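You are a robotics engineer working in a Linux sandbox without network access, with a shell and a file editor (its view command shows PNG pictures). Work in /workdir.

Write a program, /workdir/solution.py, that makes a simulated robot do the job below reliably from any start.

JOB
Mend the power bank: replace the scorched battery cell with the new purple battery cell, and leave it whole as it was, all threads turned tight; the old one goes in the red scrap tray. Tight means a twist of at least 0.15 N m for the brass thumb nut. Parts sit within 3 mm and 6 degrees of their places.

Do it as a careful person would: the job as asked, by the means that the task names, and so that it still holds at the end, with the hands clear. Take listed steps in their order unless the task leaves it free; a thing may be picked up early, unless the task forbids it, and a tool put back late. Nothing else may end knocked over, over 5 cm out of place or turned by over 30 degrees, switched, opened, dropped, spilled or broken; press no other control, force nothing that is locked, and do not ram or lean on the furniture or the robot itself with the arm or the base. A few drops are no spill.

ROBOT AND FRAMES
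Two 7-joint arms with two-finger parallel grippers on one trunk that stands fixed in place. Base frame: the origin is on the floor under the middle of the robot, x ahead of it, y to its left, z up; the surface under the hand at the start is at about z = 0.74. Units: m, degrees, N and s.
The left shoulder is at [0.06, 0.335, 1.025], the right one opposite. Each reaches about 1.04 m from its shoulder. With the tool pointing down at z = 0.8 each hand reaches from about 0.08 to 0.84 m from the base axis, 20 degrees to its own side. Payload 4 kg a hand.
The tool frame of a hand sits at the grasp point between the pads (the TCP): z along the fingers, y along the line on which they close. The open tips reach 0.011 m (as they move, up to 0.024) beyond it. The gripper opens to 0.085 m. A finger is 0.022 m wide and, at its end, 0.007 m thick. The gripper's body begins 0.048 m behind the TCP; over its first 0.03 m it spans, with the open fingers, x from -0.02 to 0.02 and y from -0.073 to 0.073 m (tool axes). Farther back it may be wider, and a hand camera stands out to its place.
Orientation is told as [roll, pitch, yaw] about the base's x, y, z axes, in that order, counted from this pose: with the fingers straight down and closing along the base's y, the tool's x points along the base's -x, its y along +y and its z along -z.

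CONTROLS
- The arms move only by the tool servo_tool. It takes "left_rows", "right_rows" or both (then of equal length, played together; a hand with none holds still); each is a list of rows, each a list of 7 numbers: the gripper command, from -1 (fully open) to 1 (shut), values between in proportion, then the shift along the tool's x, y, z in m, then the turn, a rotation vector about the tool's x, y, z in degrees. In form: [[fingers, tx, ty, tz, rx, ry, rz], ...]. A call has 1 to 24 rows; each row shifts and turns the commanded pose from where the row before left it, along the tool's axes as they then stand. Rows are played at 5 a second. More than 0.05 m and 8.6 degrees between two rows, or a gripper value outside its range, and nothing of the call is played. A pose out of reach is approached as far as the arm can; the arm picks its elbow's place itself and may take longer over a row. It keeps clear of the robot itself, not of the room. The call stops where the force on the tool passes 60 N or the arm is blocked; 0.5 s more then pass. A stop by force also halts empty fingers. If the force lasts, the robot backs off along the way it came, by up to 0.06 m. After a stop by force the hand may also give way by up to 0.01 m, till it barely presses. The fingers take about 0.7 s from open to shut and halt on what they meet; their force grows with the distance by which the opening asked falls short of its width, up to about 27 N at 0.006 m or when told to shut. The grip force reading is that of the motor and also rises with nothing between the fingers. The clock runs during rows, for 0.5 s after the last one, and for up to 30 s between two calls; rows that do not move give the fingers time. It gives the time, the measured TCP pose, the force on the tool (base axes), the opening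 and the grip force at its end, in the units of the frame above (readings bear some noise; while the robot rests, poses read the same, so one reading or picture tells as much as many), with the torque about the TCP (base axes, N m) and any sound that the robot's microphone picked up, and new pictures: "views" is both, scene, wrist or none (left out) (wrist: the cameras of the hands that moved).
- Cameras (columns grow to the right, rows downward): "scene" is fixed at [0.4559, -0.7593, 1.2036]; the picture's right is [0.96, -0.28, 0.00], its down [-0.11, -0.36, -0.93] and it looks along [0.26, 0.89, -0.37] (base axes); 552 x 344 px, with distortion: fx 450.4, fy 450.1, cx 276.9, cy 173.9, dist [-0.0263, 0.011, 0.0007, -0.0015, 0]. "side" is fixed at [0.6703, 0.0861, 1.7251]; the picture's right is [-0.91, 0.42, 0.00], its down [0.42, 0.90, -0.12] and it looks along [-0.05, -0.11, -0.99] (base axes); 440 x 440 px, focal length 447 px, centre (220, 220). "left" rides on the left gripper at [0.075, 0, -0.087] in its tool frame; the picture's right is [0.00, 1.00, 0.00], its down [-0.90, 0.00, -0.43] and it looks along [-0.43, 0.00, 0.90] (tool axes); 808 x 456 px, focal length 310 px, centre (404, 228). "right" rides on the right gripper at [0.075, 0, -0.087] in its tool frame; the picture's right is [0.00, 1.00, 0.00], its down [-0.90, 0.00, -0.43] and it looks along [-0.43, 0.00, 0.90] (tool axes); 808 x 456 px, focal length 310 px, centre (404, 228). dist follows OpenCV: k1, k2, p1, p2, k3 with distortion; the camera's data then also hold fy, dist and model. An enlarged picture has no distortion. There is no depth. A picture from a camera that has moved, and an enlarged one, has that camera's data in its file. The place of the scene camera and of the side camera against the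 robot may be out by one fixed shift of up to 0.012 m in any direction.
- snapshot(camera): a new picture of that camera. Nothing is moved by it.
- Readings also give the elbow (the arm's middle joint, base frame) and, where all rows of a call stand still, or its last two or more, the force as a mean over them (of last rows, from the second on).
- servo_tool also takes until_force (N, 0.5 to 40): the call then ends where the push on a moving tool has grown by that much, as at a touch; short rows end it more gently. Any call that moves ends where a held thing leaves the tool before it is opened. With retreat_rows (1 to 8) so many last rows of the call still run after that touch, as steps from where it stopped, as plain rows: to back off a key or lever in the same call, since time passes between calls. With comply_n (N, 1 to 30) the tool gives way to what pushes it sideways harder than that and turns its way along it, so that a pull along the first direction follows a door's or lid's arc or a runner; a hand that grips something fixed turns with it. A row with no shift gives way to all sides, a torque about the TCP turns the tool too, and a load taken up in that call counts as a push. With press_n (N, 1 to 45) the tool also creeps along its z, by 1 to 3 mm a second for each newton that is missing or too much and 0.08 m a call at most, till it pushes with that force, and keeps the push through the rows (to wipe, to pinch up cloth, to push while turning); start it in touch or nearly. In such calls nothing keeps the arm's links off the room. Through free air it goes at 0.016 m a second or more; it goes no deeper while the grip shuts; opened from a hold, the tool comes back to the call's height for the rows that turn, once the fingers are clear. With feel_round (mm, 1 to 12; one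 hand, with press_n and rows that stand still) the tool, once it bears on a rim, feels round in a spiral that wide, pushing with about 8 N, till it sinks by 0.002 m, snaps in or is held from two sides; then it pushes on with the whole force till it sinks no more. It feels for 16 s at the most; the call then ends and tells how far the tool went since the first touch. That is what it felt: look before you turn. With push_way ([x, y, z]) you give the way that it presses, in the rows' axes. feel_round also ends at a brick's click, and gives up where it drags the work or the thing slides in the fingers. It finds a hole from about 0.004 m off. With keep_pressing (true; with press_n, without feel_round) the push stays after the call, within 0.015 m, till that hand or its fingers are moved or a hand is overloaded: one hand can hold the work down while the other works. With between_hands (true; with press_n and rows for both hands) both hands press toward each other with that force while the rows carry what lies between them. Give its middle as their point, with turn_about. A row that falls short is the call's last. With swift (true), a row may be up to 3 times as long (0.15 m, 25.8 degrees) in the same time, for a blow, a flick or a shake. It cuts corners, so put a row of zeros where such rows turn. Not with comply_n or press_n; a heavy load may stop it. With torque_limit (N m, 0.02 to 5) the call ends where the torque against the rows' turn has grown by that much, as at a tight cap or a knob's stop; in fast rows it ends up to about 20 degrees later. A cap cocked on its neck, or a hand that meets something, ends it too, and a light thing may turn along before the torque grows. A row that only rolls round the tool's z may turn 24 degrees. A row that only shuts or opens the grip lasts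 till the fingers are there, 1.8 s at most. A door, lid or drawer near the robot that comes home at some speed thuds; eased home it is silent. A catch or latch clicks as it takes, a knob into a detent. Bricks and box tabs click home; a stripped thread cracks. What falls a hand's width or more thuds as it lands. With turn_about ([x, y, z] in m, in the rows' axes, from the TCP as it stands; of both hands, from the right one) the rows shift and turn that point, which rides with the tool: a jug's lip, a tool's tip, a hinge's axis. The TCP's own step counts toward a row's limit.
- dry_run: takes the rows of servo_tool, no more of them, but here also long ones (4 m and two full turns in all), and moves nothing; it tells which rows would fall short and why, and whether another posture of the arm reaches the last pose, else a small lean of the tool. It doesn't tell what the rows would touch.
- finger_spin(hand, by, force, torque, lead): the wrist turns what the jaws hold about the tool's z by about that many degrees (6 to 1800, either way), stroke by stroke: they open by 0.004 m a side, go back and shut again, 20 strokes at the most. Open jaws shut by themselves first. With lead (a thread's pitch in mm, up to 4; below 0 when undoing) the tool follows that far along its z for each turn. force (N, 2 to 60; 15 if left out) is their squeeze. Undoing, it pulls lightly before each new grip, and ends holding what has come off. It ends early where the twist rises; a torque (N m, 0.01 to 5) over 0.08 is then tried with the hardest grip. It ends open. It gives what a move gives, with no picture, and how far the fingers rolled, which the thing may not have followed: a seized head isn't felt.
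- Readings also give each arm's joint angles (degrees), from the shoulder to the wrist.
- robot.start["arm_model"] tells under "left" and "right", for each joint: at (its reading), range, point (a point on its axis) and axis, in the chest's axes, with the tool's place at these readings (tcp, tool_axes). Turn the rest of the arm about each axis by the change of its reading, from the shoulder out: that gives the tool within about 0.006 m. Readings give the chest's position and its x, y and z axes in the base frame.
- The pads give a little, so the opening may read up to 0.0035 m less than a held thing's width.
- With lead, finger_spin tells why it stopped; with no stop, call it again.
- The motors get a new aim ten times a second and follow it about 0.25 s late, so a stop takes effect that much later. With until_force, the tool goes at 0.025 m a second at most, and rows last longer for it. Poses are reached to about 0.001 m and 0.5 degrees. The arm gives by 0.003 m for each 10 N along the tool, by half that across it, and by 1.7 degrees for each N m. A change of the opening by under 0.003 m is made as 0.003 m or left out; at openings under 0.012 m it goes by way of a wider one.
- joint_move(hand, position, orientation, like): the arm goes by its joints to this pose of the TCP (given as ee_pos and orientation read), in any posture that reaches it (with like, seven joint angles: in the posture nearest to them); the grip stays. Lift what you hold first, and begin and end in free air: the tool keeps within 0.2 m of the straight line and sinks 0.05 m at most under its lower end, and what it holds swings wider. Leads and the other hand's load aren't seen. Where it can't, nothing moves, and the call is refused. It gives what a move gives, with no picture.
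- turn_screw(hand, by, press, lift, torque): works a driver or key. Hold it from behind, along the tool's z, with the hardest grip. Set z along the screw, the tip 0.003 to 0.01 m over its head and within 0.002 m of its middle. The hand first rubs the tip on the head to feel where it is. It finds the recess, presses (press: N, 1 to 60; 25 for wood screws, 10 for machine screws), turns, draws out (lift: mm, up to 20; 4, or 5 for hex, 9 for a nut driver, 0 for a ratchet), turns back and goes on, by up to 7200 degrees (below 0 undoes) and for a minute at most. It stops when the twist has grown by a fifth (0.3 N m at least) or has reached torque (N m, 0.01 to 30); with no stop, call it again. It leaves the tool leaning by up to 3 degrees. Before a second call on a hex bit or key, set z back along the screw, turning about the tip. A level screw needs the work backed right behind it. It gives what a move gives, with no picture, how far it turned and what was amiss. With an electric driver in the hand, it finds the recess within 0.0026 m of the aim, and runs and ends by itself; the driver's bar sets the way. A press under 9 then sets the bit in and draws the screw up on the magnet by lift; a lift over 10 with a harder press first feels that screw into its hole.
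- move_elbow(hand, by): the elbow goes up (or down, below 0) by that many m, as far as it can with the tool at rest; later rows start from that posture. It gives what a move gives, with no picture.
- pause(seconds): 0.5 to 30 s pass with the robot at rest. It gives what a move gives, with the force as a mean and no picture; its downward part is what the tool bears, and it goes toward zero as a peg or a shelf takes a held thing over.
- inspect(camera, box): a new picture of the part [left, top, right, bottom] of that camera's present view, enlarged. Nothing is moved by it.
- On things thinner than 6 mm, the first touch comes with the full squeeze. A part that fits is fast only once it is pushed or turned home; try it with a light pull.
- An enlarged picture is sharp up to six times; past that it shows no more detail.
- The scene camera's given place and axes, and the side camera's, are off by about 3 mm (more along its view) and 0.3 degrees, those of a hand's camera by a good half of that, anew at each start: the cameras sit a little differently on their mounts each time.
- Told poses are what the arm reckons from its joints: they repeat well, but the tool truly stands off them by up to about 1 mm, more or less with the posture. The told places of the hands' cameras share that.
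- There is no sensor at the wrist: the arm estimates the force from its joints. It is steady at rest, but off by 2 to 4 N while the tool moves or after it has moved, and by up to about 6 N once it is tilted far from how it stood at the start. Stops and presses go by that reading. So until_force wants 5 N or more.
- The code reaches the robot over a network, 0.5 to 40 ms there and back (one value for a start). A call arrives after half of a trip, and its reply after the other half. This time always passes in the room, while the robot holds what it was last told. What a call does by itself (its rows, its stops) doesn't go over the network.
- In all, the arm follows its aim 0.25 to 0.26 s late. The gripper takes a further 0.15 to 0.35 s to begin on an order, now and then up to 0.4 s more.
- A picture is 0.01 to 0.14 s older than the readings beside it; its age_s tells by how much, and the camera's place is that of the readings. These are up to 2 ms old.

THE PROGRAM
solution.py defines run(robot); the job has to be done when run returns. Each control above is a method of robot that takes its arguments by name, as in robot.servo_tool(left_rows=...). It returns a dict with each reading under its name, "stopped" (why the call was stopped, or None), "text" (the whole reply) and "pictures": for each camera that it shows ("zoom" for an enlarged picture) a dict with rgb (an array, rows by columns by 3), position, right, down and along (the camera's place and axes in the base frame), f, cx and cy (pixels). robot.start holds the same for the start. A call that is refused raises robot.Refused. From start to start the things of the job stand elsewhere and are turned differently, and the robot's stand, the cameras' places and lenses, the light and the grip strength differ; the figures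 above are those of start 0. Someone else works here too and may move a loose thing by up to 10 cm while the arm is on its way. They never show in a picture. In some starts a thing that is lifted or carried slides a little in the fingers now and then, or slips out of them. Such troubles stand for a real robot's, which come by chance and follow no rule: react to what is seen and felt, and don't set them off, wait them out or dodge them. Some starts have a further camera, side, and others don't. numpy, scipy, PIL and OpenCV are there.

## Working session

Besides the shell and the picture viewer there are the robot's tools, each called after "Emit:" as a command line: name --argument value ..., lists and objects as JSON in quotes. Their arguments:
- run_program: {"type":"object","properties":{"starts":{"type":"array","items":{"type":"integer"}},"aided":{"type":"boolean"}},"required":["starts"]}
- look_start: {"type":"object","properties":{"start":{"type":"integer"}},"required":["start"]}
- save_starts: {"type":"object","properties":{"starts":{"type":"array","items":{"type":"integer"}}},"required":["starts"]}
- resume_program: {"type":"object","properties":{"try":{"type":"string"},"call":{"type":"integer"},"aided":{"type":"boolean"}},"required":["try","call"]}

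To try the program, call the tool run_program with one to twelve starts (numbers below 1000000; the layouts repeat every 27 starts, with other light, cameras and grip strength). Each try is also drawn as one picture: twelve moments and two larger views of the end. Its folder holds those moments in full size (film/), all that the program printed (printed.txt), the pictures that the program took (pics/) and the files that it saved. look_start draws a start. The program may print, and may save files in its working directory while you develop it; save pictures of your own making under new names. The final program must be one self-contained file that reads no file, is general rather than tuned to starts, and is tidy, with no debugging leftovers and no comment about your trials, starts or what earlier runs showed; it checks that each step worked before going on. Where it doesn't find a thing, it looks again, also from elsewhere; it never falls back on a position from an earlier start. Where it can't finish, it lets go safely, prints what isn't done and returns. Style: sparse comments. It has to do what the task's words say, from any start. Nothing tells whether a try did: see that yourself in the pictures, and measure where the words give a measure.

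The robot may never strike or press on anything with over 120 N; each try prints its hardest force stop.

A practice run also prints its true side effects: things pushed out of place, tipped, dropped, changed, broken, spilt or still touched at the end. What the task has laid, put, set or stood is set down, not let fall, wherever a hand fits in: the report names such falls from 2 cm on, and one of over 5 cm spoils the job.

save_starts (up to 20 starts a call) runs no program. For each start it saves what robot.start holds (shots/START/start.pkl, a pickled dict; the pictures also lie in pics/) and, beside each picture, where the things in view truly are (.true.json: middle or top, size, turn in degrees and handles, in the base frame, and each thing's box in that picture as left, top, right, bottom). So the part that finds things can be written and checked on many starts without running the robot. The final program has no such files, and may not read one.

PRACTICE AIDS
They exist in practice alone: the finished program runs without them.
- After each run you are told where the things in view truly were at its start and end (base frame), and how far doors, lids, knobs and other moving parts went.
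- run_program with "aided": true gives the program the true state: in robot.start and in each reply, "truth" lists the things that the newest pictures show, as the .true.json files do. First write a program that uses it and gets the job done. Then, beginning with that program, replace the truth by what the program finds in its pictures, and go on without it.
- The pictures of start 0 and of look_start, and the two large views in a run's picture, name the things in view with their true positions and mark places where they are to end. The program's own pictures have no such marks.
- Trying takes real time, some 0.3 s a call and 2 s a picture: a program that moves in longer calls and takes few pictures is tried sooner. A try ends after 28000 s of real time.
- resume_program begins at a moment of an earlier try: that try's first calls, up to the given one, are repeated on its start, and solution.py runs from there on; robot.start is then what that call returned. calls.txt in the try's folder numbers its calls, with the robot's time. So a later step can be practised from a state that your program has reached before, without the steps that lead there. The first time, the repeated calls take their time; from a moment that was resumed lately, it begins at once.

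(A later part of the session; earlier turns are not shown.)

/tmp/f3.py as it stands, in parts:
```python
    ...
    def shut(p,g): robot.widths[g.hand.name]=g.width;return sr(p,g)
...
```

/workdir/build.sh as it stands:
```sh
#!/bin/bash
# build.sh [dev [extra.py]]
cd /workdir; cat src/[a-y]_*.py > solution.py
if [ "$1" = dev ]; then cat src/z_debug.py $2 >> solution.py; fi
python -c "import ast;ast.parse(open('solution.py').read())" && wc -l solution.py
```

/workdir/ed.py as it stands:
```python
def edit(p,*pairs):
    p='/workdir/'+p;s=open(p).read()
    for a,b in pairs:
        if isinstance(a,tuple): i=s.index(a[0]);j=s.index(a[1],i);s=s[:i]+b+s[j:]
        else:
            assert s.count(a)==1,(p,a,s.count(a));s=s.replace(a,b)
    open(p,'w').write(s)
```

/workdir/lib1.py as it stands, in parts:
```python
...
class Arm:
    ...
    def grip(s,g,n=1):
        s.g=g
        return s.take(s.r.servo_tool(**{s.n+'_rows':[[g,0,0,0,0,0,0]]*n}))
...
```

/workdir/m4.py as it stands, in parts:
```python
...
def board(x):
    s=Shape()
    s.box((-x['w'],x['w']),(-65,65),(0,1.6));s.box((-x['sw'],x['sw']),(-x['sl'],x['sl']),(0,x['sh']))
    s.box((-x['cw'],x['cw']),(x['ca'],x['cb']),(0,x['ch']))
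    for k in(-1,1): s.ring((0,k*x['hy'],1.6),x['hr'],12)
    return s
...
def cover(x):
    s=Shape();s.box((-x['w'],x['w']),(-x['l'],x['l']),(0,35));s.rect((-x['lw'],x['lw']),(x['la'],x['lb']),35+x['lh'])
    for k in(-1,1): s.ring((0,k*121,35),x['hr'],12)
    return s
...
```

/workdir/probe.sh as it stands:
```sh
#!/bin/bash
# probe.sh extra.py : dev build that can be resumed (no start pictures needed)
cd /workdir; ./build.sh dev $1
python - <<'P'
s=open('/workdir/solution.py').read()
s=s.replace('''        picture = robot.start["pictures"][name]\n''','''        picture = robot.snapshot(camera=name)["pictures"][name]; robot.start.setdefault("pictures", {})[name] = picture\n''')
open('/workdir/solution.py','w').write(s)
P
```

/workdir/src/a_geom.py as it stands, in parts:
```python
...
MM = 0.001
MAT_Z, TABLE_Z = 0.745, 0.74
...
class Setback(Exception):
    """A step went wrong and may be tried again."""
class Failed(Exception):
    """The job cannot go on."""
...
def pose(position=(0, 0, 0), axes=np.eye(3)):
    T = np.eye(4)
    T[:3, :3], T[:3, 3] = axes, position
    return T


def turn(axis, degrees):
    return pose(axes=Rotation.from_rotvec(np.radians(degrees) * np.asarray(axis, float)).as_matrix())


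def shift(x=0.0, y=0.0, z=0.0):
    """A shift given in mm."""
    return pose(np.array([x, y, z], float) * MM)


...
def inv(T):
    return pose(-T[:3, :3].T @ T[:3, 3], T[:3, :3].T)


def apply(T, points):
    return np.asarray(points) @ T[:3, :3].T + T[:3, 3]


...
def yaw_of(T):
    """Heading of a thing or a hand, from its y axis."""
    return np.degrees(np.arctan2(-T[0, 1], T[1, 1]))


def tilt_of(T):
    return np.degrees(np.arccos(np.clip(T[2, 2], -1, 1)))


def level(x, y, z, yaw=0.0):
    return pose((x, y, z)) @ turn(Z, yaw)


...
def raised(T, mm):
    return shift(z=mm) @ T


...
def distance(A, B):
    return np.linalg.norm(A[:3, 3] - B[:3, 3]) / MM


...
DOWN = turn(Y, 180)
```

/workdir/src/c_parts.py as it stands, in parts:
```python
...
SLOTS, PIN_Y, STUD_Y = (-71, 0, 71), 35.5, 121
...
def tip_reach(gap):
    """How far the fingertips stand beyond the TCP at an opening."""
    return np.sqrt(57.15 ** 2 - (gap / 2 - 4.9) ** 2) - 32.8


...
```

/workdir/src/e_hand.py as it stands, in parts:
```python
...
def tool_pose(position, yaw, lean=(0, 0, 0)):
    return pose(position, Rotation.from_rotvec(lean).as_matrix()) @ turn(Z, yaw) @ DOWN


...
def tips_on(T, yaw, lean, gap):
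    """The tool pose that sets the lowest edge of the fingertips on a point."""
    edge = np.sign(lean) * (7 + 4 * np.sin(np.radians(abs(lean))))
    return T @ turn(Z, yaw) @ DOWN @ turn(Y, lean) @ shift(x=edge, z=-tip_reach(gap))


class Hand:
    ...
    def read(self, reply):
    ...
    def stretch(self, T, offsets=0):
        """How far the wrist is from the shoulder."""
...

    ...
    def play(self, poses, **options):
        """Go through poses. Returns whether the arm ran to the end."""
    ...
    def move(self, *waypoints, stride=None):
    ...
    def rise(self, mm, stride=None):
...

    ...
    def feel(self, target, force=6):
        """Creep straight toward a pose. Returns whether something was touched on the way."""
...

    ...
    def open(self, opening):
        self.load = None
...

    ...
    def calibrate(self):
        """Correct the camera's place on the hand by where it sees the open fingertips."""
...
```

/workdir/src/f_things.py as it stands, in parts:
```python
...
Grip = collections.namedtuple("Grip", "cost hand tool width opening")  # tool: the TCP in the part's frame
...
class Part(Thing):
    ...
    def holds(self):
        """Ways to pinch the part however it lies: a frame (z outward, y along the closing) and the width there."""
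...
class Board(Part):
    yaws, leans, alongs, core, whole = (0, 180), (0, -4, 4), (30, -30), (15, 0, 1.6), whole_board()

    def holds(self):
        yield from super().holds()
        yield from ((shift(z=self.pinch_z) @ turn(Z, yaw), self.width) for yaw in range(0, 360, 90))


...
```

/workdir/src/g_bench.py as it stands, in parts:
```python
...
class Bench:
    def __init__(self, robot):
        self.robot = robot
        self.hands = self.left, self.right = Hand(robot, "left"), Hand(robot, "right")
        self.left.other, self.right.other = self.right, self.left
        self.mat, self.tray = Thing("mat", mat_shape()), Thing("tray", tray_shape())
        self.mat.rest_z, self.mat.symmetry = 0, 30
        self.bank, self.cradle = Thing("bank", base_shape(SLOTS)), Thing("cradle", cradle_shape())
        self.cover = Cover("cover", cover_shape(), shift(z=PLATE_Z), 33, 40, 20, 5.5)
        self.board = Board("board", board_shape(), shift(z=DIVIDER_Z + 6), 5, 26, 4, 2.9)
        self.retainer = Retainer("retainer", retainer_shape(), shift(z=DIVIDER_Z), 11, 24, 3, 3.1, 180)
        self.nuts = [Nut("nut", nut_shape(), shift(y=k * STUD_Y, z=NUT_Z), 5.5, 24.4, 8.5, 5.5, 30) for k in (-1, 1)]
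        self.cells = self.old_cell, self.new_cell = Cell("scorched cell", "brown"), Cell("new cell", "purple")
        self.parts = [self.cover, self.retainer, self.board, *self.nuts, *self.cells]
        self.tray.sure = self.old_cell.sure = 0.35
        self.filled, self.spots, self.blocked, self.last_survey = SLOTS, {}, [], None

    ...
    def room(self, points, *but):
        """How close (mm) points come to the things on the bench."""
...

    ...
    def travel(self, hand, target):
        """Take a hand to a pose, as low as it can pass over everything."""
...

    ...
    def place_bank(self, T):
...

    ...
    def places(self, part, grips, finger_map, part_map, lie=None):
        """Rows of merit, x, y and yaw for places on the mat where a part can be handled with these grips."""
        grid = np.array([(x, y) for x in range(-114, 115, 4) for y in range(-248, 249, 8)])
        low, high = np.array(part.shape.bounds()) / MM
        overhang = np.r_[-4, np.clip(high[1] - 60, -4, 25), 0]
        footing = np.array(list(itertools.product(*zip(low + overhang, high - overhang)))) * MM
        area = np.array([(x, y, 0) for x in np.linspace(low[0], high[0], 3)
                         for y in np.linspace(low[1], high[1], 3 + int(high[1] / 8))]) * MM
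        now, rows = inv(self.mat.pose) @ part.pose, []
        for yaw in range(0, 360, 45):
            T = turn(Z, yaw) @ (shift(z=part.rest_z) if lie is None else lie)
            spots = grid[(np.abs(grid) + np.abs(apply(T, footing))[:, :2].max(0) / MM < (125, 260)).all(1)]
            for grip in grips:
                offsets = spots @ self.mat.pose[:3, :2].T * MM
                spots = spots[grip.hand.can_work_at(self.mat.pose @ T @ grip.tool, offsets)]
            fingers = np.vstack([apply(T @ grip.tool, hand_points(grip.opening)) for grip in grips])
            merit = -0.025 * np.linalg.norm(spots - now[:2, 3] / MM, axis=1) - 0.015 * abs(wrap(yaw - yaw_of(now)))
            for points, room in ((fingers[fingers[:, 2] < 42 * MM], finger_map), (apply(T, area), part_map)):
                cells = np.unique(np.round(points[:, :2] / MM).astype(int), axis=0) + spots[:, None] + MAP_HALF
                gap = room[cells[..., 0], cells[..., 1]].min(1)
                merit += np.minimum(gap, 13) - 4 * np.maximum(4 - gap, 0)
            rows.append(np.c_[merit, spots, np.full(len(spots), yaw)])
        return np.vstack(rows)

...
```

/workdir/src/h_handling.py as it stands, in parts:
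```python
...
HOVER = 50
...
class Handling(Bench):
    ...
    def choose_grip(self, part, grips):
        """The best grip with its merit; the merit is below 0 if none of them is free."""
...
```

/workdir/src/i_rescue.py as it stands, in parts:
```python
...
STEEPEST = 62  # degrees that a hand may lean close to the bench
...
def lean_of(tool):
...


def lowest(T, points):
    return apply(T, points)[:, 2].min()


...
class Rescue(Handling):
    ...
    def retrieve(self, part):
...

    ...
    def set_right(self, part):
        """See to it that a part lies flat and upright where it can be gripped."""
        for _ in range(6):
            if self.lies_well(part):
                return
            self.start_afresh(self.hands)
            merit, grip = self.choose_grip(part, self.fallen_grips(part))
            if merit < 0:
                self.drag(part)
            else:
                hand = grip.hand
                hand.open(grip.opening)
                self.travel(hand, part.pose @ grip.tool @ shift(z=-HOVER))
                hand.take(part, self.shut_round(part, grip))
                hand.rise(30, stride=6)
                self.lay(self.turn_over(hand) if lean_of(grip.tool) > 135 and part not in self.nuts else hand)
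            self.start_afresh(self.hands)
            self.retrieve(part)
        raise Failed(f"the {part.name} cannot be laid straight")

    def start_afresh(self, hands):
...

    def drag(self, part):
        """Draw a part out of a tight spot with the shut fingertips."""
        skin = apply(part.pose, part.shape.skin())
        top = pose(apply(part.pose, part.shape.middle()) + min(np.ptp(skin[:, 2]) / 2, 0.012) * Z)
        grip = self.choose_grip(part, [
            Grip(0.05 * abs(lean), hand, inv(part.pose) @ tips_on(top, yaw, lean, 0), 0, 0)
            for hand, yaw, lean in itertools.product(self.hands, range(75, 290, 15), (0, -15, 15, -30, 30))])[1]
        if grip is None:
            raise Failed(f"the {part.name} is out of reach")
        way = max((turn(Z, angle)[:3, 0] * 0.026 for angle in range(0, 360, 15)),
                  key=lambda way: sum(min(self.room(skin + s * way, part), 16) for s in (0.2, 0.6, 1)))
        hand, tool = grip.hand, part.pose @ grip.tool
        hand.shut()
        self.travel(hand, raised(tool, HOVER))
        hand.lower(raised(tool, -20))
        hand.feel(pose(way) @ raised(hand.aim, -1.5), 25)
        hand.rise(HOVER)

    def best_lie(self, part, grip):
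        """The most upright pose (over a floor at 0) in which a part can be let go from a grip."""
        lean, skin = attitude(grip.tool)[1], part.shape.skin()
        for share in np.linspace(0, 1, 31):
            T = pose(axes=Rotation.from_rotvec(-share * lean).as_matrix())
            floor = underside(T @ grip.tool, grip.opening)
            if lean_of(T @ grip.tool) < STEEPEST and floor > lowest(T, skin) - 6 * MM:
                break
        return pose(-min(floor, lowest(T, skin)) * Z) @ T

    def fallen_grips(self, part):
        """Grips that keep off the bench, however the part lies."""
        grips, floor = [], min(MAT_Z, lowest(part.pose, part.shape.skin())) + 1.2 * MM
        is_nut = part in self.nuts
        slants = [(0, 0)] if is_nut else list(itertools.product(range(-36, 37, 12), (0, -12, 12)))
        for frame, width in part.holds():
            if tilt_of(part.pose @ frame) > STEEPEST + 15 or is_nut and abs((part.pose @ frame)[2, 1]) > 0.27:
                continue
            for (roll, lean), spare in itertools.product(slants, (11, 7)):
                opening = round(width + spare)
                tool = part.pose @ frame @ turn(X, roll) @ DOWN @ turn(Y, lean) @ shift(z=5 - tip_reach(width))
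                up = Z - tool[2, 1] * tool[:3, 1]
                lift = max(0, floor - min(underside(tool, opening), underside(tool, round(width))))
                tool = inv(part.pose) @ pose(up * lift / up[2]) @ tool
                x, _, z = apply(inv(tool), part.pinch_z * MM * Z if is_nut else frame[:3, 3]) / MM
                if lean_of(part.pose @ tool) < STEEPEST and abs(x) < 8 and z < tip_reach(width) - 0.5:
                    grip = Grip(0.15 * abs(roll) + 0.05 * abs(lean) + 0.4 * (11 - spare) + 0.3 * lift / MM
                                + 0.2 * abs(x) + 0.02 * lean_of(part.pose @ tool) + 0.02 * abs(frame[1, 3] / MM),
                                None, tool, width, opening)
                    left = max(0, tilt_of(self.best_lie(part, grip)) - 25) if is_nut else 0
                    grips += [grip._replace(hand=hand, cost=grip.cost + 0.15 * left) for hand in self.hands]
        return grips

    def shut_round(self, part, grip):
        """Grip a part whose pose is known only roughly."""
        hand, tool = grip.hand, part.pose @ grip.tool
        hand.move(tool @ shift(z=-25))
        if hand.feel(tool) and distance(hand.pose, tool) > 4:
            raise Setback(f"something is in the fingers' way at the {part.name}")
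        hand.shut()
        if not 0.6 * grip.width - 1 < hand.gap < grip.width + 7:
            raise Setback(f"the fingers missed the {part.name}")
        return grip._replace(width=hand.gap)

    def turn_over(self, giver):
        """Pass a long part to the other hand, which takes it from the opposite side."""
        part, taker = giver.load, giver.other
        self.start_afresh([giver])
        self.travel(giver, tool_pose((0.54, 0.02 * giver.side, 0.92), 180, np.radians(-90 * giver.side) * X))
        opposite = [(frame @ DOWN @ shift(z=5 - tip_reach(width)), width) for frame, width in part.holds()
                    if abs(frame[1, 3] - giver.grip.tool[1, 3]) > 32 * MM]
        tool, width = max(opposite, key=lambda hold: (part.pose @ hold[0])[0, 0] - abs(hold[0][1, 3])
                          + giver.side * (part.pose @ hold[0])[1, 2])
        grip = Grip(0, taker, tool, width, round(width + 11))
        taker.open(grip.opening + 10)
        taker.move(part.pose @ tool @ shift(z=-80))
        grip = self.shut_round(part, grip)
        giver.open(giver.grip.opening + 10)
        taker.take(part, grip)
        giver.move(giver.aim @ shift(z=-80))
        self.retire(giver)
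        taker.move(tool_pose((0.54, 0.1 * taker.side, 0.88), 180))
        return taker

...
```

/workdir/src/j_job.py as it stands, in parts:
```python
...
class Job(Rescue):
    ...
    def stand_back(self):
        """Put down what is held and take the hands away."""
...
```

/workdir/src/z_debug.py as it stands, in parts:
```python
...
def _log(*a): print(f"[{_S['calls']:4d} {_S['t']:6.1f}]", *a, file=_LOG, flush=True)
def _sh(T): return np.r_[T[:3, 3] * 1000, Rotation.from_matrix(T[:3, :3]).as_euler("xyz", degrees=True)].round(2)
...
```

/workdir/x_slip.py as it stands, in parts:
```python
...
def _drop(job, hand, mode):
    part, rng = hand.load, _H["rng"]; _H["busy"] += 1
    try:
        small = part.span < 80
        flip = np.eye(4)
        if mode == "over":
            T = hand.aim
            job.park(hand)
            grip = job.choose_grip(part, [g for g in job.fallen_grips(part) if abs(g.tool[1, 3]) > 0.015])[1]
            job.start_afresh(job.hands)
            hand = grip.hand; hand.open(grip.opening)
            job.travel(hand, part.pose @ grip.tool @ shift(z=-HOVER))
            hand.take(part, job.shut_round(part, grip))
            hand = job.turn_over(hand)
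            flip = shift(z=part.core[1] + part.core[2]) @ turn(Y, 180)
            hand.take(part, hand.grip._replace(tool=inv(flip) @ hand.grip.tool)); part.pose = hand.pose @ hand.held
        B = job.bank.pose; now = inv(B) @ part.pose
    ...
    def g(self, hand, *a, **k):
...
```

```bash
cd /workdir && ls runs | tail -30 && grep -nE 'DROP|LOCATED|>> (drag|lay|turn_over|shut_round)|!! |Error' runs/032_start312/log.txt | cut -c1-200 | head -40; grep -n -A14 '>> drag' runs/032_start312/log.txt | cut -c1-210 | head -40
```

```text
029_start142
029_start143
029_start144
029_start148
030_start300
030_start301
030_start302
030_start303
030_start304
030_start305
030_start306
030_start307
030_start308
030_start309
030_start310
030_start311
031_start300
032_start312
032_start313
032_start314
032_start315
032_start316
032_start317
032_start318
032_start319
032_start320
032_start321
032_start322
032_start323
033_start322
233:[ 174  435.6] DROP board tilt [18.13 34.65 49.54 -0.8  13.7  -3.33]
234:[ 174  435.6] !! park harness dropped the board (tilt)
235:[ 174  435.6] !! take_off harness dropped the board (tilt)
268:[ 184  460.9] LOCATED board True  [  33.63   34.16    7.37  179.66    2.69 -177.51] tilt 177 true 180 err 1
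275:[ 187  477.1] >> drag board
310:[ 204  518.2] LOCATED board True  [  33.41   34.05    6.84 -179.79    1.37 -177.25] tilt 179 true 180 err 1
316:[ 207  532.1] >> drag board
351:[ 224  572.8] LOCATED board True  [  33.73   33.96    7.15  179.72   -2.06 -177.26] tilt 178 true 180 err 1
357:[ 227  586.1] >> drag board
392:[ 244  625.5] LOCATED board True  [  33.5    33.11    6.71  179.77   -0.8  -177.41] tilt 179 true 180 err 1
398:[ 247  639.0] >> drag board
433:[ 264  678.5] LOCATED board True  [  33.46   32.98    6.95  179.94    0.2  -177.26] tilt 180 true 180 err 1
439:[ 267  691.6] >> drag board
474:[ 284  732.6] LOCATED board True  [  33.67   32.71    7.32 -179.58    0.56 -177.14] tilt 179 true 180 err 1
480:[ 287  745.5] >> drag board
515:[ 304  786.0] LOCATED board True  [  33.79   32.13    7.01  179.89    1.52 -177.68] tilt 178 true 180 err 1
516:[ 304  786.0] !! set_right the board cannot be laid straight
517:[ 304  786.0] !! review the board cannot be laid straight
518:[ 304  786.0] !! recover the board cannot be laid straight
275:[ 187  477.1] >> drag board
276-[ 187  477.1] >> choose_grip board
277-[ 187  477.1]    grip 3.3 left [  -1.33    0.17  -24.99   -0.46   -2.67 -177.23] 0
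278-[ 188  479.6]    L servo_ 1  [440.5 399.8 980.2] [0.1, 0.1, 179.9] F [0.6, 0.0, -0.5] gap 0.0 q7 9.1    
279-[ 189  482.2]    L servo_ 10  [637.5 144.7 825.1] [0.0, -0.1, 179.8] F [0.2, 1.4, 0.6] gap 0.0 q7 -20.7    
280-[ 189  482.2] >> lower
281-[ 190  485.2]    L servo_ 19 {'until_force': 6} [638.4 145.5 775.2] [0.1, 0.0, 179.9] F [-0.1, 0.0, 1.4] gap 0.0 q7 -21.5 stopped in row 12 (left hand): TOUCH   
282-[ 190  485.2]    -> lower 17.8
283-[ 191  487.5]    L servo_ 9 {'until_force': 25} [638.7 119.8 775.3] [0.0, 0.1, 179.9] F [0.4, 2.7, 3.8] gap 0.0 q7 -23.7    
284-[ 192  488.9]    L servo_ 4  [638.3 119.  824. ] [0.2, 0.1, 179.9] F [-0.1, 0.2, -0.3] gap 0.0 q7 -23.3    
285-[ 193  491.8]    L servo_ 11  [438.9 398.9 980.8] [-0.1, 0.1, -179.7] F [-0.4, 0.0, 0.3] gap 0.0 q7 8.2    
286-[ 194  492.5]    L joint_ 0  [439.6 400.3 980. ] [-0.2, 0.0, -179.7] F [1.8, -0.4, -0.3] gap 0.0 q7 8.4    
287-[ 195  493.3]    R joint_ 0  [ 440.5 -399.7  979.8] [-0.1, -0.2, 179.9] F [1.2, -0.3, 1.5] gap 50.5 q7 9.0    
288-[ 195  493.3] >> locate board
289-[ 196  495.8]    L servo_ 9  [598.  157.  981.6] [4.0, 11.5, -180.0] F [1.2, 1.7, 0.0] gap 0.0 q7 -21.2    
--
316:[ 207  532.1] >> drag board
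317-[ 207  532.1] >> choose_grip board
318-[ 207  532.1]    grip 3.6 left [  -0.67   -0.1   -24.61    0.14   -1.38 -177.  ] 0
319-[ 208  534.7]    L servo_ 1  [439.8 399.6 979.8] [-0.1, 0.0, -179.9] F [0.8, -0.5, 1.0] gap 0.0 q7 8.4    
320-[ 209  538.0]    L servo_ 10  [639.  144.5 828.1] [-0.1, 0.0, -179.9] F [0.4, 1.3, 0.5] gap 0.0 q7 -21.9    
321-[ 209  538.0] >> lower
322-[ 210  541.1]    L servo_ 19 {'until_force': 6} [638.4 144.3 775.2] [-0.1, -0.1, -179.9] F [0.1, 1.0, 1.4] gap 0.0 q7 -22.2 stopped in row 13 (left hand): TOUCH   
323-[ 210  541.1]    -> lower 18.73
324-[ 211  543.4]    L servo_ 9 {'until_force': 25} [639.2 119.4 775.2] [-0.2, 0.0, -179.9] F [0.0, 3.4, 3.7] gap 0.0 q7 -24.2    
325-[ 212  545.5]    L servo_ 4  [638.1 118.5 822.5] [-0.1, -0.1, -179.9] F [0.7, 0.1, 0.0] gap 0.0 q7 -23.8    
326-[ 213  548.4]    L servo_ 11  [439.4 401.3 978.1] [0.0, 0.3, -179.9] F [0.7, 0.3, 1.2] gap 0.0 q7 8.9    
327-[ 214  549.1]    L joint_ 0  [440.5 399.7 979.9] [0.0, 0.2, -180.0] F [1.0, 0.6, -0.5] gap 0.0 q7 8.7    
328-[ 215  550.0]    R joint_ 0  [ 440.2 -399.7  979.8] [-0.1, -0.2, 179.9] F [0.9, -0.6, 1.6] gap 50.5 q7 9.0    
329-[ 215  550.0] >> locate board
330-[ 216  552.5]    L servo_ 9  [598.1 158.6 979.9] [3.7, 11.0, -179.6] F [0.2, 0.2, 0.9] gap 0.0 q7 -21.9    
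--
357:[ 227  586.1] >> drag board
358-[ 227  586.1] >> choose_grip board
359-[ 227  586.1]    grip 3.5 left [   1.01    0.14  -24.82   -0.17    2.07 -177.02] 0
360-[ 228  588.4]    L servo_ 1  [440.  399.8 980.2] [-0.1, 0.0, -179.9] F [0.8, 1.6, -0.3] gap 0.0 q7 8.4    
361-[ 229  591.1]    L servo_ 10  [638.4 143.5 826.9] [-0.1, 0.4, 179.6] F [0.9, 0.5, 0.8] gap 0.0 q7 -21.1    
362-[ 229  591.1] >> lower
363-[ 230  594.2]    L servo_ 19 {'until_force': 6} [638.1 143.9 775. ] [-0.1, 0.4, 179.6] F [0.2, 2.4, 2.0] gap 0.0 q7 -22.1 stopped in row 13 (left hand): TOUCH   
364-[ 230  594.2]    -> lower 18.01
```

```bash
cd /workdir && cat src/a_geom.py | head -110; sed -n 1,216p src/c_parts.py | grep -nE "^def |^[A-Z_, ]+ = " ; grep -n -A22 "^def hand_points" src/*.py
```

```text
"""Swap the scorched cell of the power bank for the new one and close the bank again.

Every thing is found in the hand cameras by fitting its edges. Shapes are given in mm in the
thing's own frame: x across, y along (the cells' plus ends point to -y), z up.
"""
import collections
import copy
import functools
import itertools

import cv2
import numpy as np
from scipy.spatial.transform import Rotation

MM = 0.001
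MAT_Z, TABLE_Z = 0.745, 0.74
X, Y, Z = np.eye(3)


class Setback(Exception):
    """A step went wrong and may be tried again."""


class Failed(Exception):
    """The job cannot go on."""


# ---------------------------------------------------------------- poses

def pose(position=(0, 0, 0), axes=np.eye(3)):
    T = np.eye(4)
    T[:3, :3], T[:3, 3] = axes, position
    return T


def turn(axis, degrees):
    return pose(axes=Rotation.from_rotvec(np.radians(degrees) * np.asarray(axis, float)).as_matrix())


def shift(x=0.0, y=0.0, z=0.0):
    """A shift given in mm."""
    return pose(np.array([x, y, z], float) * MM)


def twist(v):
    return pose(v[:3], Rotation.from_rotvec(v[3:]).as_matrix())


def untwist(T):
    return np.r_[T[:3, 3], Rotation.from_matrix(T[:3, :3]).as_rotvec()]


def inv(T):
    return pose(-T[:3, :3].T @ T[:3, 3], T[:3, :3].T)


def apply(T, points):
    return np.asarray(points) @ T[:3, :3].T + T[:3, 3]


def unit(v):
    return np.asarray(v, float) / max(np.linalg.norm(v), 1e-9)


def wrap(degrees):
    return (degrees + 180) % 360 - 180


def yaw_of(T):
    """Heading of a thing or a hand, from its y axis."""
    return np.degrees(np.arctan2(-T[0, 1], T[1, 1]))


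def tilt_of(T):
    return np.degrees(np.arccos(np.clip(T[2, 2], -1, 1)))


def level(x, y, z, yaw=0.0):
    return pose((x, y, z)) @ turn(Z, yaw)


def levelled(T):
    return level(*T[:3, 3], yaw_of(T))


def raised(T, mm):
    return shift(z=mm) @ T


def at_least(T, height):
    return raised(T, max(0, height - T[2, 3]) / MM)


def distance(A, B):
    return np.linalg.norm(A[:3, 3] - B[:3, 3]) / MM


def height_over(A, B):
    return (A[2, 3] - B[2, 3]) / MM


def spread(mm, degrees):
    return np.r_[np.broadcast_to(mm, 3) * MM, np.radians(np.broadcast_to(degrees, 3))]


DOWN = turn(Y, 180)
5:SLOTS, PIN_Y, STUD_Y = (-71, 0, 71), 35.5, 121
6:CELL_Z, CELL_RADIUS, PLATE_Z, DIVIDER_Z = 13.25, 9.3, 4, 22.75
7:MARK_X, MARK_Y, MARK_Z = -14.5, 13.07, 4.45
8:NUT_Z, NUT_HEIGHT, THREAD_LENGTH, PITCH = 39, 13, 5, 0.8
11:def cell_shape(colour):
27:def base_shape(filled):
55:def cover_shape():
68:def retainer_shape():
77:def board_shape():
89:def nut_shape():
104:def whole_cover():
116:def whole_retainer():
125:def whole_board():
136:def whole_nut():
146:def stud_shape():
155:def tray_shape():
166:def cradle_shape():
175:def mat_shape():
182:def tip_reach(gap):
188:def finger_shape(gap):
200:def hand_points(gap):
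206:def fingertip_shape(gap):
src/c_parts.py:200:def hand_points(gap):
src/c_parts.py-201-    """Points on the fingers, the wrist and the camera, in the tool frame."""
src/c_parts.py-202-    wrist, camera = block(both(40), both(40), (-250, -85)), block((50, 100), both(62), (-130, -74))
src/c_parts.py-203-    return np.vstack([finger_shape(gap).skin(12 * MM), wrist.skin(40 * MM), camera.skin(30 * MM)])
src/c_parts.py-204-
src/c_parts.py-205-
src/c_parts.py-206-def fingertip_shape(gap):
src/c_parts.py-207-    """The outline of the open fingertips as the hand's camera sees it."""
src/c_parts.py-208-    shape, tip = Shape(1), tip_reach(gap) + 0.9
src/c_parts.py-209-    for k in (-1, 1):
src/c_parts.py-210-        y = k * (gap / 2 + 0.5)
src/c_parts.py-211-        shape.line((-7.4, y, tip), (6.4, y, tip))
src/c_parts.py-212-        shape.line((-11.5, y, tip - 5), (-11.5, y, tip - 33), 2)
src/c_parts.py-213-        shape.line((10.5, y + k * 6.4, tip - 4), (10.5, y + k * 6.4, tip - 12))
src/c_parts.py-214-        shape.line((9.5, y + k * 2, tip - 2.15), (9.5, y + k * 6, tip - 2.15), 0.5)
src/c_parts.py-215-    shape.solid(both(20), both(40), (-85, -50))
src/c_parts.py-216-    return shape
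```

```bash
cd /workdir && sed -n '186,194p' runs/032_start312/calls.txt | cut -c1-160; cat > /tmp/p_drag.py <<'E'


def _run0(robot):
    job = Job(robot); hand = job.left; hand.opening = 0
    def where():
        reply = robot.snapshot(camera="scene")
        ts = [t for t in reply["truth"] if t["name"] in ("charge board", "power bank", "red scrap tray")]
        _log("TRUTH", [(t["name"], (np.array(t["centre"]) * 1000).round(1), t["yaw"], t.get("tilt")) for t in ts])
    where()
    for force, way in ((10, -1), (20, 1), (6, -1)):
        start = hand.aim
        hand.play([start] * 2 + [pose(way * Y * 0.002 * k) @ start for k in range(1, 11)], press_n=force)
        hand.aim = hand.pose
        where()
E
./probe.sh /tmp/p_drag.py
```

```text
186 474.4 s joint_move
187 477.1 s joint_move
188 479.6 s servo_tool
189 482.2 s servo_tool
190 485.2 s servo_tool
191 487.5 s servo_tool
192 488.9 s servo_tool
193 491.8 s servo_tool
194 492.5 s joint_move
2187 solution.py
```

Emit:
resume_program --try "032_start312" --call 190 --aided true

```text
start 312: the program ran to its end; ended at 494 s after 9 calls; force stops 0; side effects: pb board is still touched; picture: runs/034_start312/film.png
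truly, at the start (base frame, m): power bank cover middle [0.605, 0.11, 0.766], turned -90.0 degrees; purple battery cell middle [0.726, -0.106, 0.755], turned 177.0 degrees; brass thumb nut middle [0.605, 0.231, 0.79], turned -90.0 degrees; brass thumb nut middle [0.605, -0.011, 0.79], turned -90.0 degrees; red scrap tray inside top [0.71, 0.181, 0.749], turned -178.0 degrees; cell cradle middle [0.675, -0.09, 0.75], turned -90.0 degrees; power bank middle [0.605, 0.11, 0.77], turned -90.0 degrees
truly, at the end (base frame, m): cell retainer middle [0.605, 0.11, 0.771], turned -90.0 degrees; charge board middle [0.638, 0.144, 0.748], turned -87.0 degrees; power bank cover middle [0.528, 0.022, 0.762], turned -90.0 degrees; purple battery cell middle [0.604, 0.181, 0.758], turned -90.0 degrees; purple battery cell middle [0.727, -0.106, 0.755], turned 177.0 degrees; purple battery cell middle [0.605, 0.039, 0.758], turned -90.0 degrees; brass thumb nut middle [0.653, 0.279, 0.751], turned -99.0 degrees; brass thumb nut middle [0.606, -0.081, 0.751], turned -137.0 degrees; scorched battery cell middle [0.605, 0.11, 0.758], turned -90.0 degrees; red scrap tray inside top [0.712, 0.181, 0.749], turned -177.0 degrees; power bank middle [0.605, 0.11, 0.77], turned -90.0 degrees; blue work mat middle [0.615, 0.11, 0.742], turned -90.0 degrees; red scrap tray middle [0.712, 0.181, 0.758], turned -177.0 degrees; cell cradle middle [0.675, -0.09, 0.75], turned -90.0 degrees; power bank leaflet middle [0.924, 0.026, 0.873], turned -80.0 degrees
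```

```bash
cd /workdir && cut -c1-260 runs/034_start312/log.txt
```

```text
[   3    0.0] TRUTH [('charge board', array([638., 144., 748.]), -87.0, 180), ('power bank', array([605., 110., 770.]), -90.0, 0), ('red scrap tray', array([712., 181., 758.]), -177.0, 0)]
[   4  488.2]    L servo_ 12  [641.  129.  775.4] [-0.3, 0.2, -179.8] F [0.3, 6.6, 9.5] gap 0.0 q7 -23.3    
[   5  488.2] TRUTH [('charge board', array([638., 144., 748.]), -87.0, 180), ('power bank', array([605., 110., 770.]), -90.0, 0), ('red scrap tray', array([712., 181., 758.]), -177.0, 0)]
[   6  491.2]    L servo_ 12  [641.3 133.7 774.9] [1.3, 0.6, 179.8] F [-0.3, -10.5, 20.7] gap 0.0 q7 -21.5    
[   7  491.2] TRUTH [('charge board', array([638., 144., 748.]), -87.0, 180), ('power bank', array([605., 110., 770.]), -90.0, 0), ('red scrap tray', array([712., 181., 758.]), -177.0, 0)]
[   8  494.1]    L servo_ 12  [640.1 128.1 775.1] [-0.1, 0.0, -179.9] F [1.4, 3.7, 5.8] gap 0.0 q7 -23.1    
[   9  494.1] TRUTH [('charge board', array([638., 144., 748.]), -87.0, 180), ('power bank', array([605., 110., 770.]), -90.0, 0), ('red scrap tray', array([712., 181., 758.]), -177.0, 0)]
```

```bash
cd /workdir; grep -nE 'DROP|LOCATED|>> (drag|lay|turn_over|shut_round)|!! shut|Error|   grip ' runs/032_start317/log.txt | cut -c1-190 | tail -32; sed -n 68,88p src/c_parts.py; sed -n 155,199p src/c_parts.py
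```

```text
56:[  28   79.1]    grip 7.5 left [  0.    85.86  37.69 180.     5.    90.  ] 51
68:[  37   99.0]    grip 7.4 right [  0.    -0.    26.88 180.     0.    -0.  ] 35.4
124:[  85  221.8]    grip 7.4 right [ -0.   -85.86  37.69 180.     5.   -90.  ] 51
134:[  92  232.9]    grip 7.5 left [  0.    -0.    26.88 180.     0.    -0.  ] 35.4
185:[ 141  368.9] DROP nut level [ 14.79 129.61  56.92  -0.1    0.    -6.14]
219:[ 153  390.3] LOCATED nut True  [ -10.64  137.33   13.89   92.21  -59.14 -175.48] tilt 91 true 90 err 2
225:[ 156  406.2]    grip 1.8 left [  16.15    9.32   11.45  180.    -81.   -150.  ] 35
228:[ 158  412.1] >> shut_round nut
231:[ 160  414.6] !! shut_round something is in the fingers' way at the nut
266:[ 172  437.3] LOCATED nut True  [-11.03 137.27  13.95 104.61 -81.02 171.66] tilt 92 true 90 err 2
272:[ 175  450.6]    grip 1.8 left [  18.65   -0.     11.45 -180.    -81.   -180.  ] 35
275:[ 177  456.7] >> shut_round nut
278:[ 179  459.0] !! shut_round something is in the fingers' way at the nut
313:[ 191  481.2] LOCATED nut True  [ -11.09  137.8    14.14   91.94  -45.33 -175.55] tilt 91 true 90 err 2
319:[ 194  495.1]    grip 2.2 left [  16.15    9.32   11.45  180.    -81.   -150.  ] 35
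322:[ 196  501.5] >> shut_round nut
327:[ 200  508.2] >> lay left
399:    _log("LOCATED", part.name, ok, "seated" * part.seated, _sh(inv(self.bank.pose) @ part.pose), f"tilt {tilt_of(part.pose):.0f}", t and f"true {t.get('tilt')} err {np.linalg.norm(c - t[
401:TypeError: can't multiply sequence by non-int of type 'numpy.bool'
def retainer_shape():
    shape = Shape(3)
    shape.box(both(12.15), both(102.5), (0, 6))
    for k in (-1, 1):
        shape.ring((0, k * PIN_Y, 6), 2.42, 16)
    shape.patch("light", both(7), (-92, -75, -55, -20, 20, 55, 75, 92), 6)
    return shape


def board_shape():
    shape = Shape(2)
    shape.box(both(15.1), both(65), (0, 1.6))
    shape.box(both(13.05), both(12.95), (0, 6.6))
    shape.box(both(10.4), (-62.2, -47.9), (0, 5.85))
    for k in (-1, 1):
        shape.ring((0, k * PIN_Y, 1.6), 2.45, 12)
    shape.patch("green", both(9), (-42, -25, 25, 40), 1.6)
    shape.patch("yellow", both(5), (-58, -53), 5.85)
    return shape


def tray_shape():
    shape = Shape(3)
    for k in (-1, 1):
        shape.line((k * 39.5, -50, 25), (k * 39.5, 50, 25))
        shape.line((-30, k * 59.5, 25), (30, k * 59.5, 25), 2)
        shape.solid((k * 35, k * 39.5), both(59.5), (0, 25))
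        shape.solid(both(39.5), (k * 55, k * 59.5), (0, 25))
    shape.patch("red", (-27, 0, 27), (-46, -15, 15, 46), 18)
    return shape


def cradle_shape():
    shape = Shape(2)
    shape.box(both(22), both(30), (0, 3))
    for i, j in itertools.product((-1, 1), repeat=2):
        shape.solid((i * 8, i * 18), (j * 18, j * 27), (0, 11))
    shape.patch("pink", (-15, 0, 15), (-12, 0, 12), 3)
    return shape


def mat_shape():
    shape = Shape(6)
    shape.box(both(125), both(260), (-5, 0))
    shape.patch("blue", both(110), np.linspace(-245, 245, 9), 0)
    return shape


def tip_reach(gap):
    """How far the fingertips stand beyond the TCP at an opening."""
    return np.sqrt(57.15 ** 2 - (gap / 2 - 4.9) ** 2) - 32.8


@functools.lru_cache(None)
def finger_shape(gap):
    shape, inner, tip = Shape(), gap / 2, tip_reach(gap)
    for k in (-1, 1):
        shape.solid(both(11), (k * inner, k * (inner + 7)), (tip - 38, tip))
        shape.solid(both(8), (k * inner, k * (inner + 12)), (tip - 36, tip - 5))
        shape.solid(both(14), (k * inner, k * (inner + 22)), (tip - 50, tip - 36))
        shape.solid(both(20), (k * (inner / 2 + 5), k * (inner / 2 + 58)), (-85, tip - 47))
    shape.solid(both(20), both(40), (-85, -50))
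    return shape


@functools.lru_cache(None)
```

```bash
cd /workdir && cp -r src old/src_ctx8 && cat > /tmp/e.py <<'E'
from ed import edit
import re
s = open('src/i_rescue.py').read()
a, b = s.index("    def drag(self, part):"), s.index("    def best_lie(")
s = s[:a] + '''    def shoves(self, part):
        """Ways to push a part from behind: the room it would gain, the place for the fingertips and their stroke."""
        skin, middle = apply(part.pose, part.shape.skin()), apply(part.pose, part.shape.middle())
        for heading in range(0, 360, 30) if part in self.nuts else (90, 270):
            frame = level(*middle[:2], max(MAT_Z, skin[:, 2].min()) + 1.5 * MM, yaw_of(part.pose) + heading)
            along = apply(inv(frame), skin)[:, 0] / MM
            pieces = np.array_split(skin[np.argsort(along)], 6)
            for slant, length in itertools.product((0, -27, 27), (25, 45, 70)):
                way = (frame @ turn(Z, slant))[:3, 0] * length * MM
                gaps = np.array([[self.room(piece + s * way, part) for piece in pieces] for s in (0.5, 1)])
                gain = np.minimum(gaps[1], 14).mean() + 2 * min(0, gaps.min()) - 0.02 * length
                yield gain, frame @ shift(x=along.min() - 18), way + frame[:3, 0] * 8 * MM

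    def shove(self, part):
        """Push a part out of a tight spot with the shut fingertips."""
        for _, start, way in sorted(self.shoves(part), key=lambda shove: -shove[0]):
            for hand, yaw in itertools.product(sorted(self.hands, key=lambda h: h.stretch(start @ DOWN)), (90, 270)):
                tool = tips_on(start, yaw, 0, 0)
                if min(self.merit(hand, pose(s * way) @ tool, 0, part) for s in (0, 0.5, 1)) > 0:
                    hand.shut()
                    self.travel(hand, raised(tool, HOVER))
                    if not hand.feel(tool):
                        hand.feel(pose(way) @ tool, 10)
                        hand.move(pose(-0.1 * way) @ hand.aim)
                        part.pose = pose(0.7 * way) @ part.pose
                    return hand.rise(HOVER)
        raise Failed(f"there is no room for the fingers at the {part.name}")

''' + s[b:]
open('src/i_rescue.py', 'w').write(s)
edit('src/i_rescue.py',
 ("self.drag(part)", "self.shove(part)"),
 ("""                if lean_of(part.pose @ tool) < STEEPEST and abs(x) < 8 and z < tip_reach(width) - 0.5:
""", """                tried = any(np.abs(part.pose @ tool - T) @ (1, 1, 1, 60) @ (1, 1, 1, 0) < 1 for T in self.obstructed)
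                if lean_of(part.pose @ tool) < STEEPEST and abs(x) < 8 and z < tip_reach(width) - 0.5 and not tried:
"""),
 ("""> 4:
            raise Setback(f"something is in the fingers' way""", """> 4:
            self.obstructed.append(tool)
            raise Setback(f"something is in the fingers' way"""),
 (("""        self.travel(giver, tool_pose((0.54, 0.02""", """        grip = Grip(0, taker,"""), """        meeting = tool_pose((0.59, 0.02 * giver.side, 0.92), 180, np.radians(-90 * giver.side) * X)
        shown = meeting @ giver.held
        opposite = [(frame @ DOWN @ shift(z=5 - tip_reach(width)), width) for frame, width in part.holds()
                    if abs(frame[1, 3] - giver.grip.tool[1, 3]) > 32 * MM]
        tool, width = max(opposite, key=lambda hold: (shown @ hold[0])[0, 0] - abs(hold[0][1, 3])
                          + giver.side * (shown @ hold[0])[1, 2])
        self.travel(giver, pose((meeting - shown @ tool)[0, 3] / 2 * X) @ meeting)
"""))
edit('src/g_bench.py',
 ("self.filled, self.spots, self.blocked, self.last_survey = SLOTS, {}, [], None", "self.filled, self.spots, self.blocked, self.obstructed, self.last_survey = SLOTS, {}, [], [], None"),
 ("""            merit = -0.025""", """            fingers = fingers[fingers[:, 2] <= max(42 * MM, fingers[:, 2].min())]
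            merit = -0.025"""),
 ("((fingers[fingers[:, 2] < 42 * MM], finger_map)", "((fingers, finger_map)"))
edit('src/f_things.py', ("(0, -4, 4), (30, -30)", "(0, -4, 4), (34, -34)"))
edit('src/z_debug.py', ('"drag"', '"shove"'))
E
cat ed.py; python /tmp/e.py && sed -n '/def turn_over/,/def lay/p' src/i_rescue.py; cat /tmp/f3.py
```

```text
def edit(p,*pairs):
    p='/workdir/'+p;s=open(p).read()
    for a,b in pairs:
        if isinstance(a,tuple): i=s.index(a[0]);j=s.index(a[1],i);s=s[:i]+b+s[j:]
        else:
            assert s.count(a)==1,(p,a,s.count(a));s=s.replace(a,b)
    open(p,'w').write(s)
    def turn_over(self, giver):
        """Pass a long part to the other hand, which takes it from the opposite side."""
        part, taker = giver.load, giver.other
        self.start_afresh([giver])
        meeting = tool_pose((0.59, 0.02 * giver.side, 0.92), 180, np.radians(-90 * giver.side) * X)
        shown = meeting @ giver.held
        opposite = [(frame @ DOWN @ shift(z=5 - tip_reach(width)), width) for frame, width in part.holds()
                    if abs(frame[1, 3] - giver.grip.tool[1, 3]) > 32 * MM]
        tool, width = max(opposite, key=lambda hold: (shown @ hold[0])[0, 0] - abs(hold[0][1, 3])
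                          + giver.side * (shown @ hold[0])[1, 2])
        self.travel(giver, pose((meeting - shown @ tool)[0, 3] / 2 * X) @ meeting)
        grip = Grip(0, taker, tool, width, round(width + 11))
        taker.open(grip.opening + 10)
        taker.move(part.pose @ tool @ shift(z=-80))
        grip = self.shut_round(part, grip)
        giver.open(giver.grip.opening + 10)
        taker.take(part, grip)
        giver.move(giver.aim @ shift(z=-80))
        self.retire(giver)
        taker.move(tool_pose((0.54, 0.1 * taker.side, 0.88), 180))
        return taker

    def lay(self, hand):
src=open('/workdir/fake.py').read()
exec(src[:src.index('ims=[];V1')])
ims=[];V1=True
R=pickle.load(open('/tmp/R.pkl','rb'))
exec(open('/workdir/falls.py').read().split('\n',1)[1]);F=all_falls()
for i in map(int,sys.argv[1:]):
    r=F[i];SL=0;P=layout(0);robot=Fake(0);robot.widths={};job=Job(robot);npic=0
    for h in job.hands: job.straighten(h)
    job.mat.pose=r['mat'];job.place_bank(r['bank']);nuts=list(job.nuts)
    by={t.name:t for t in (job.bank,job.tray,job.cradle,*job.parts)}
    part=nuts.pop() if r['name']=='nut' else by[r['name']]
    for n,T,s in r['things']:
        t=nuts.pop() if n=='nut' else by[n];t.pose,t.seated=T,s
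    t=r['truth'];c=[o for o in R[i][0] if abs(tilt_of(o[1])-t['tilt'])<12 or r['name']=='retainer']
    part.pose=part.tidy(max(c,key=lambda o:o[0])[1]);part.seated=False
    print(i,part.name,t['tilt'],sh(inv(job.bank.pose)@part.pose),'well',job.lies_well(part))
    n=[0]
    def retrieve(p):
        print('   laid',sh(inv(job.bank.pose)@p.pose),'tilt',round(tilt_of(p.pose)));raise Setback('end')
    job.retrieve=retrieve;t0=time.time();sr=job.shut_round
    def shut(p,g): robot.widths[g.hand.name]=g.width;return sr(p,g)
    job.shut_round=shut
    try: job.set_right(part)
    except (Setback,Failed) as e: print('  ',e,round(time.time()-t0))
```

```bash
cd /workdir && cat > /tmp/e.py <<'E'
from ed import edit
edit('src/i_rescue.py',
 ("""                tried = any(np.abs(part.pose @ tool - T) @ (1, 1, 1, 60) @ (1, 1, 1, 0) < 1 for T in self.obstructed)
                if lean_of(part.pose @ tool) < STEEPEST and abs(x) < 8 and z < tip_reach(width) - 0.5 and not tried:
""", """                if lean_of(part.pose @ tool) < STEEPEST and abs(x) < 8 and z < tip_reach(width) - 0.5:
"""),
 ("""            merit, grip = self.choose_grip(part, self.fallen_grips(part))
""", """            grips = [g for g in self.fallen_grips(part) if not any(alike(part.pose @ g.tool, T) for T in self.obstructed)]
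            merit, grip = self.choose_grip(part, grips)
"""),
 ("""def lowest(T, points):""", """def alike(A, B):
    return distance(A, B) < 6 and (np.abs(A[:3, :3].T @ B[:3, :3]).diagonal() > 0.96).all()


def lowest(T, points):"""))
edit('x_slip.py', ("if abs(g.tool[1, 3]) > 0.015])[1]", "if abs(g.tool[0, 1]) > 0.7 and (part is job.board or abs(g.tool[1, 3]) > 0.015)])[1]"))
E
python /tmp/e.py; cat > /tmp/p_shove.py <<'E'


def _run0(robot):
    job = Job(robot); hand = job.left; hand.opening = 0
    hand.rise(50)
    for h in job.hands: h.open(85)
    job.start_afresh(job.hands)
    for hand in job.hands:
        job.travel(hand, tool_pose((0.7, 0.2 * hand.side, 1.0), 180, np.radians(-25) * Y)); hand.calibrate()
    job.mat.pose = level(0.615, 0.110, MAT_Z, 0)
    for p in (job.cover, job.board, *job.nuts): p.seated = False
    job.place_bank(level(0.605, 0.110, MAT_Z, 0))
    job.tray.pose = level(0.712, 0.181, MAT_Z, -87); job.cradle.pose = level(0.675, -0.09, MAT_Z, 0)
    job.cover.pose = level(0.528, 0.022, MAT_Z, 0)
    job.nuts[0].pose = level(0.606, -0.081, MAT_Z, -137); job.nuts[1].pose = level(0.653, 0.279, MAT_Z, -99)
    job.new_cell.pose = level(0.727, -0.106, MAT_Z + 0.0093, -93)
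    job.board.pose = level(0.638, 0.144, MAT_Z + 0.007, 3) @ turn(Y, 180)
    job.retrieve(job.board)
    job.set_right(job.board)
    job.stand_back()
_loc0 = Job.locate
def _loc(self, part):
    ok = _loc0(self, part)
    _log("LOCATED", part.name, ok, _sh(inv(self.bank.pose) @ part.pose), f"tilt {tilt_of(part.pose):.0f}")
    return ok
Job.locate = _loc
_i1 = Job.__init__
def _i2(self, robot):
    _i1(self, robot); self.bank.pose = level(0.605, 0.110, MAT_Z, 0)
Job.__init__ = _i2
E
./probe.sh /tmp/p_shove.py; grep -E "fit#.* (bank|tray|mat) " runs/032_start312/log.txt | head -5 | cut -c1-150
```

```text
2222 solution.py
[  10   29.6] fit#18 mat pic [3] play 270 score 0.68 [615.56 110.08 744.58   0.03  -0.25  -0.09] moved [-34.44 110.08  -0.42   0.03  -0.25  -0.09] ERR
[  12   34.6] fit#19 mat pic [4] play 20 score 0.86 [615.23 110.81 744.29  -0.16  -0.18  -0.02] moved [-0.33  0.73 -0.3  -0.18  0.07  0.07] ERR [ 0.2 
[  12   34.6] fit#20 mat pic [4] play 9 score 0.86 [615.23 110.92 744.27  -0.19  -0.18  -0.02] moved [-0.    0.11 -0.01 -0.03  0.   -0.  ] ERR [ 0.2  
[  12   34.6] fit#24 tray pic [4] play 270 score 0.93 [699.84 182.98 741.17   0.01  -0.04 -88.03] moved [ 84.61  72.06  -3.83   0.01  -0.04 -88.03] ER
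[  14   55.0] fit#25 tray pic [5] play 20 score 1.00 [708.94 181.91 741.28  -0.01  -0.01 -88.05] moved [ 1.39  9.06  0.1  -0.02  0.03 -0.02] ERR [-1.1
```

Emit:
resume_program --try "032_start312" --call 190 --aided true

```text
start 312: the program ran to its end; ended at 1103 s after 164 calls; force stops 0; side effects: none; picture: runs/035_start312/film.png
truly, at the start (base frame, m): power bank cover middle [0.605, 0.11, 0.766], turned -90.0 degrees; purple battery cell middle [0.726, -0.106, 0.755], turned 177.0 degrees; brass thumb nut middle [0.605, 0.231, 0.79], turned -90.0 degrees; brass thumb nut middle [0.605, -0.011, 0.79], turned -90.0 degrees; red scrap tray inside top [0.71, 0.181, 0.749], turned -178.0 degrees; cell cradle middle [0.675, -0.09, 0.75], turned -90.0 degrees; power bank middle [0.605, 0.11, 0.77], turned -90.0 degrees
truly, at the end (base frame, m): cell retainer middle [0.599, 0.133, 0.771], turned -87.0 degrees; charge board middle [0.635, 0.178, 0.748], turned -78.0 degrees; power bank cover middle [0.528, 0.022, 0.762], turned -90.0 degrees; purple battery cell middle [0.595, 0.205, 0.758], turned -87.0 degrees; purple battery cell middle [0.727, -0.106, 0.755], turned 177.0 degrees; purple battery cell middle [0.603, 0.063, 0.758], turned -87.0 degrees; brass thumb nut middle [0.653, 0.279, 0.751], turned -99.0 degrees; brass thumb nut middle [0.606, -0.081, 0.751], turned -137.0 degrees; scorched battery cell middle [0.599, 0.134, 0.758], turned -87.0 degrees; red scrap tray inside top [0.716, 0.182, 0.749], turned -174.0 degrees; red scrap tray middle [0.716, 0.182, 0.758], turned -174.0 degrees; power bank middle [0.599, 0.134, 0.77], turned -87.0 degrees; teal staff t-shirt middle [0.942, 0.633, 0.784], its own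 corners (two of the hem, then the upper outer ends) [[0.848, 0.624, 0.743], [0.952, 0.652, 0.742], [0.861, 0.504, 0.752], [0.873, 0.692, 0.741]], the middle of its top edge [1.052, 0.6, 0.745], 12% lying open; blue work mat middle [0.615, 0.11, 0.742], turned -90.0 degrees; power bank leaflet middle [0.924, 0.026, 0.873], turned -80.0 degrees
CRASH  retrieve
    self.find(part)
    ~~~~~~~~~^^^^^^
  File "solution.py", line 2160, in g
    try: r = f(self, *a, **k)
             ~^^^^^^^^^^^^^^^
  File "solution.py", line 1251, in find
    raise Failed(f"the {thing.name} is nowhere to be seen")
<run_path>.Failed: the board is nowhere to be seen
```

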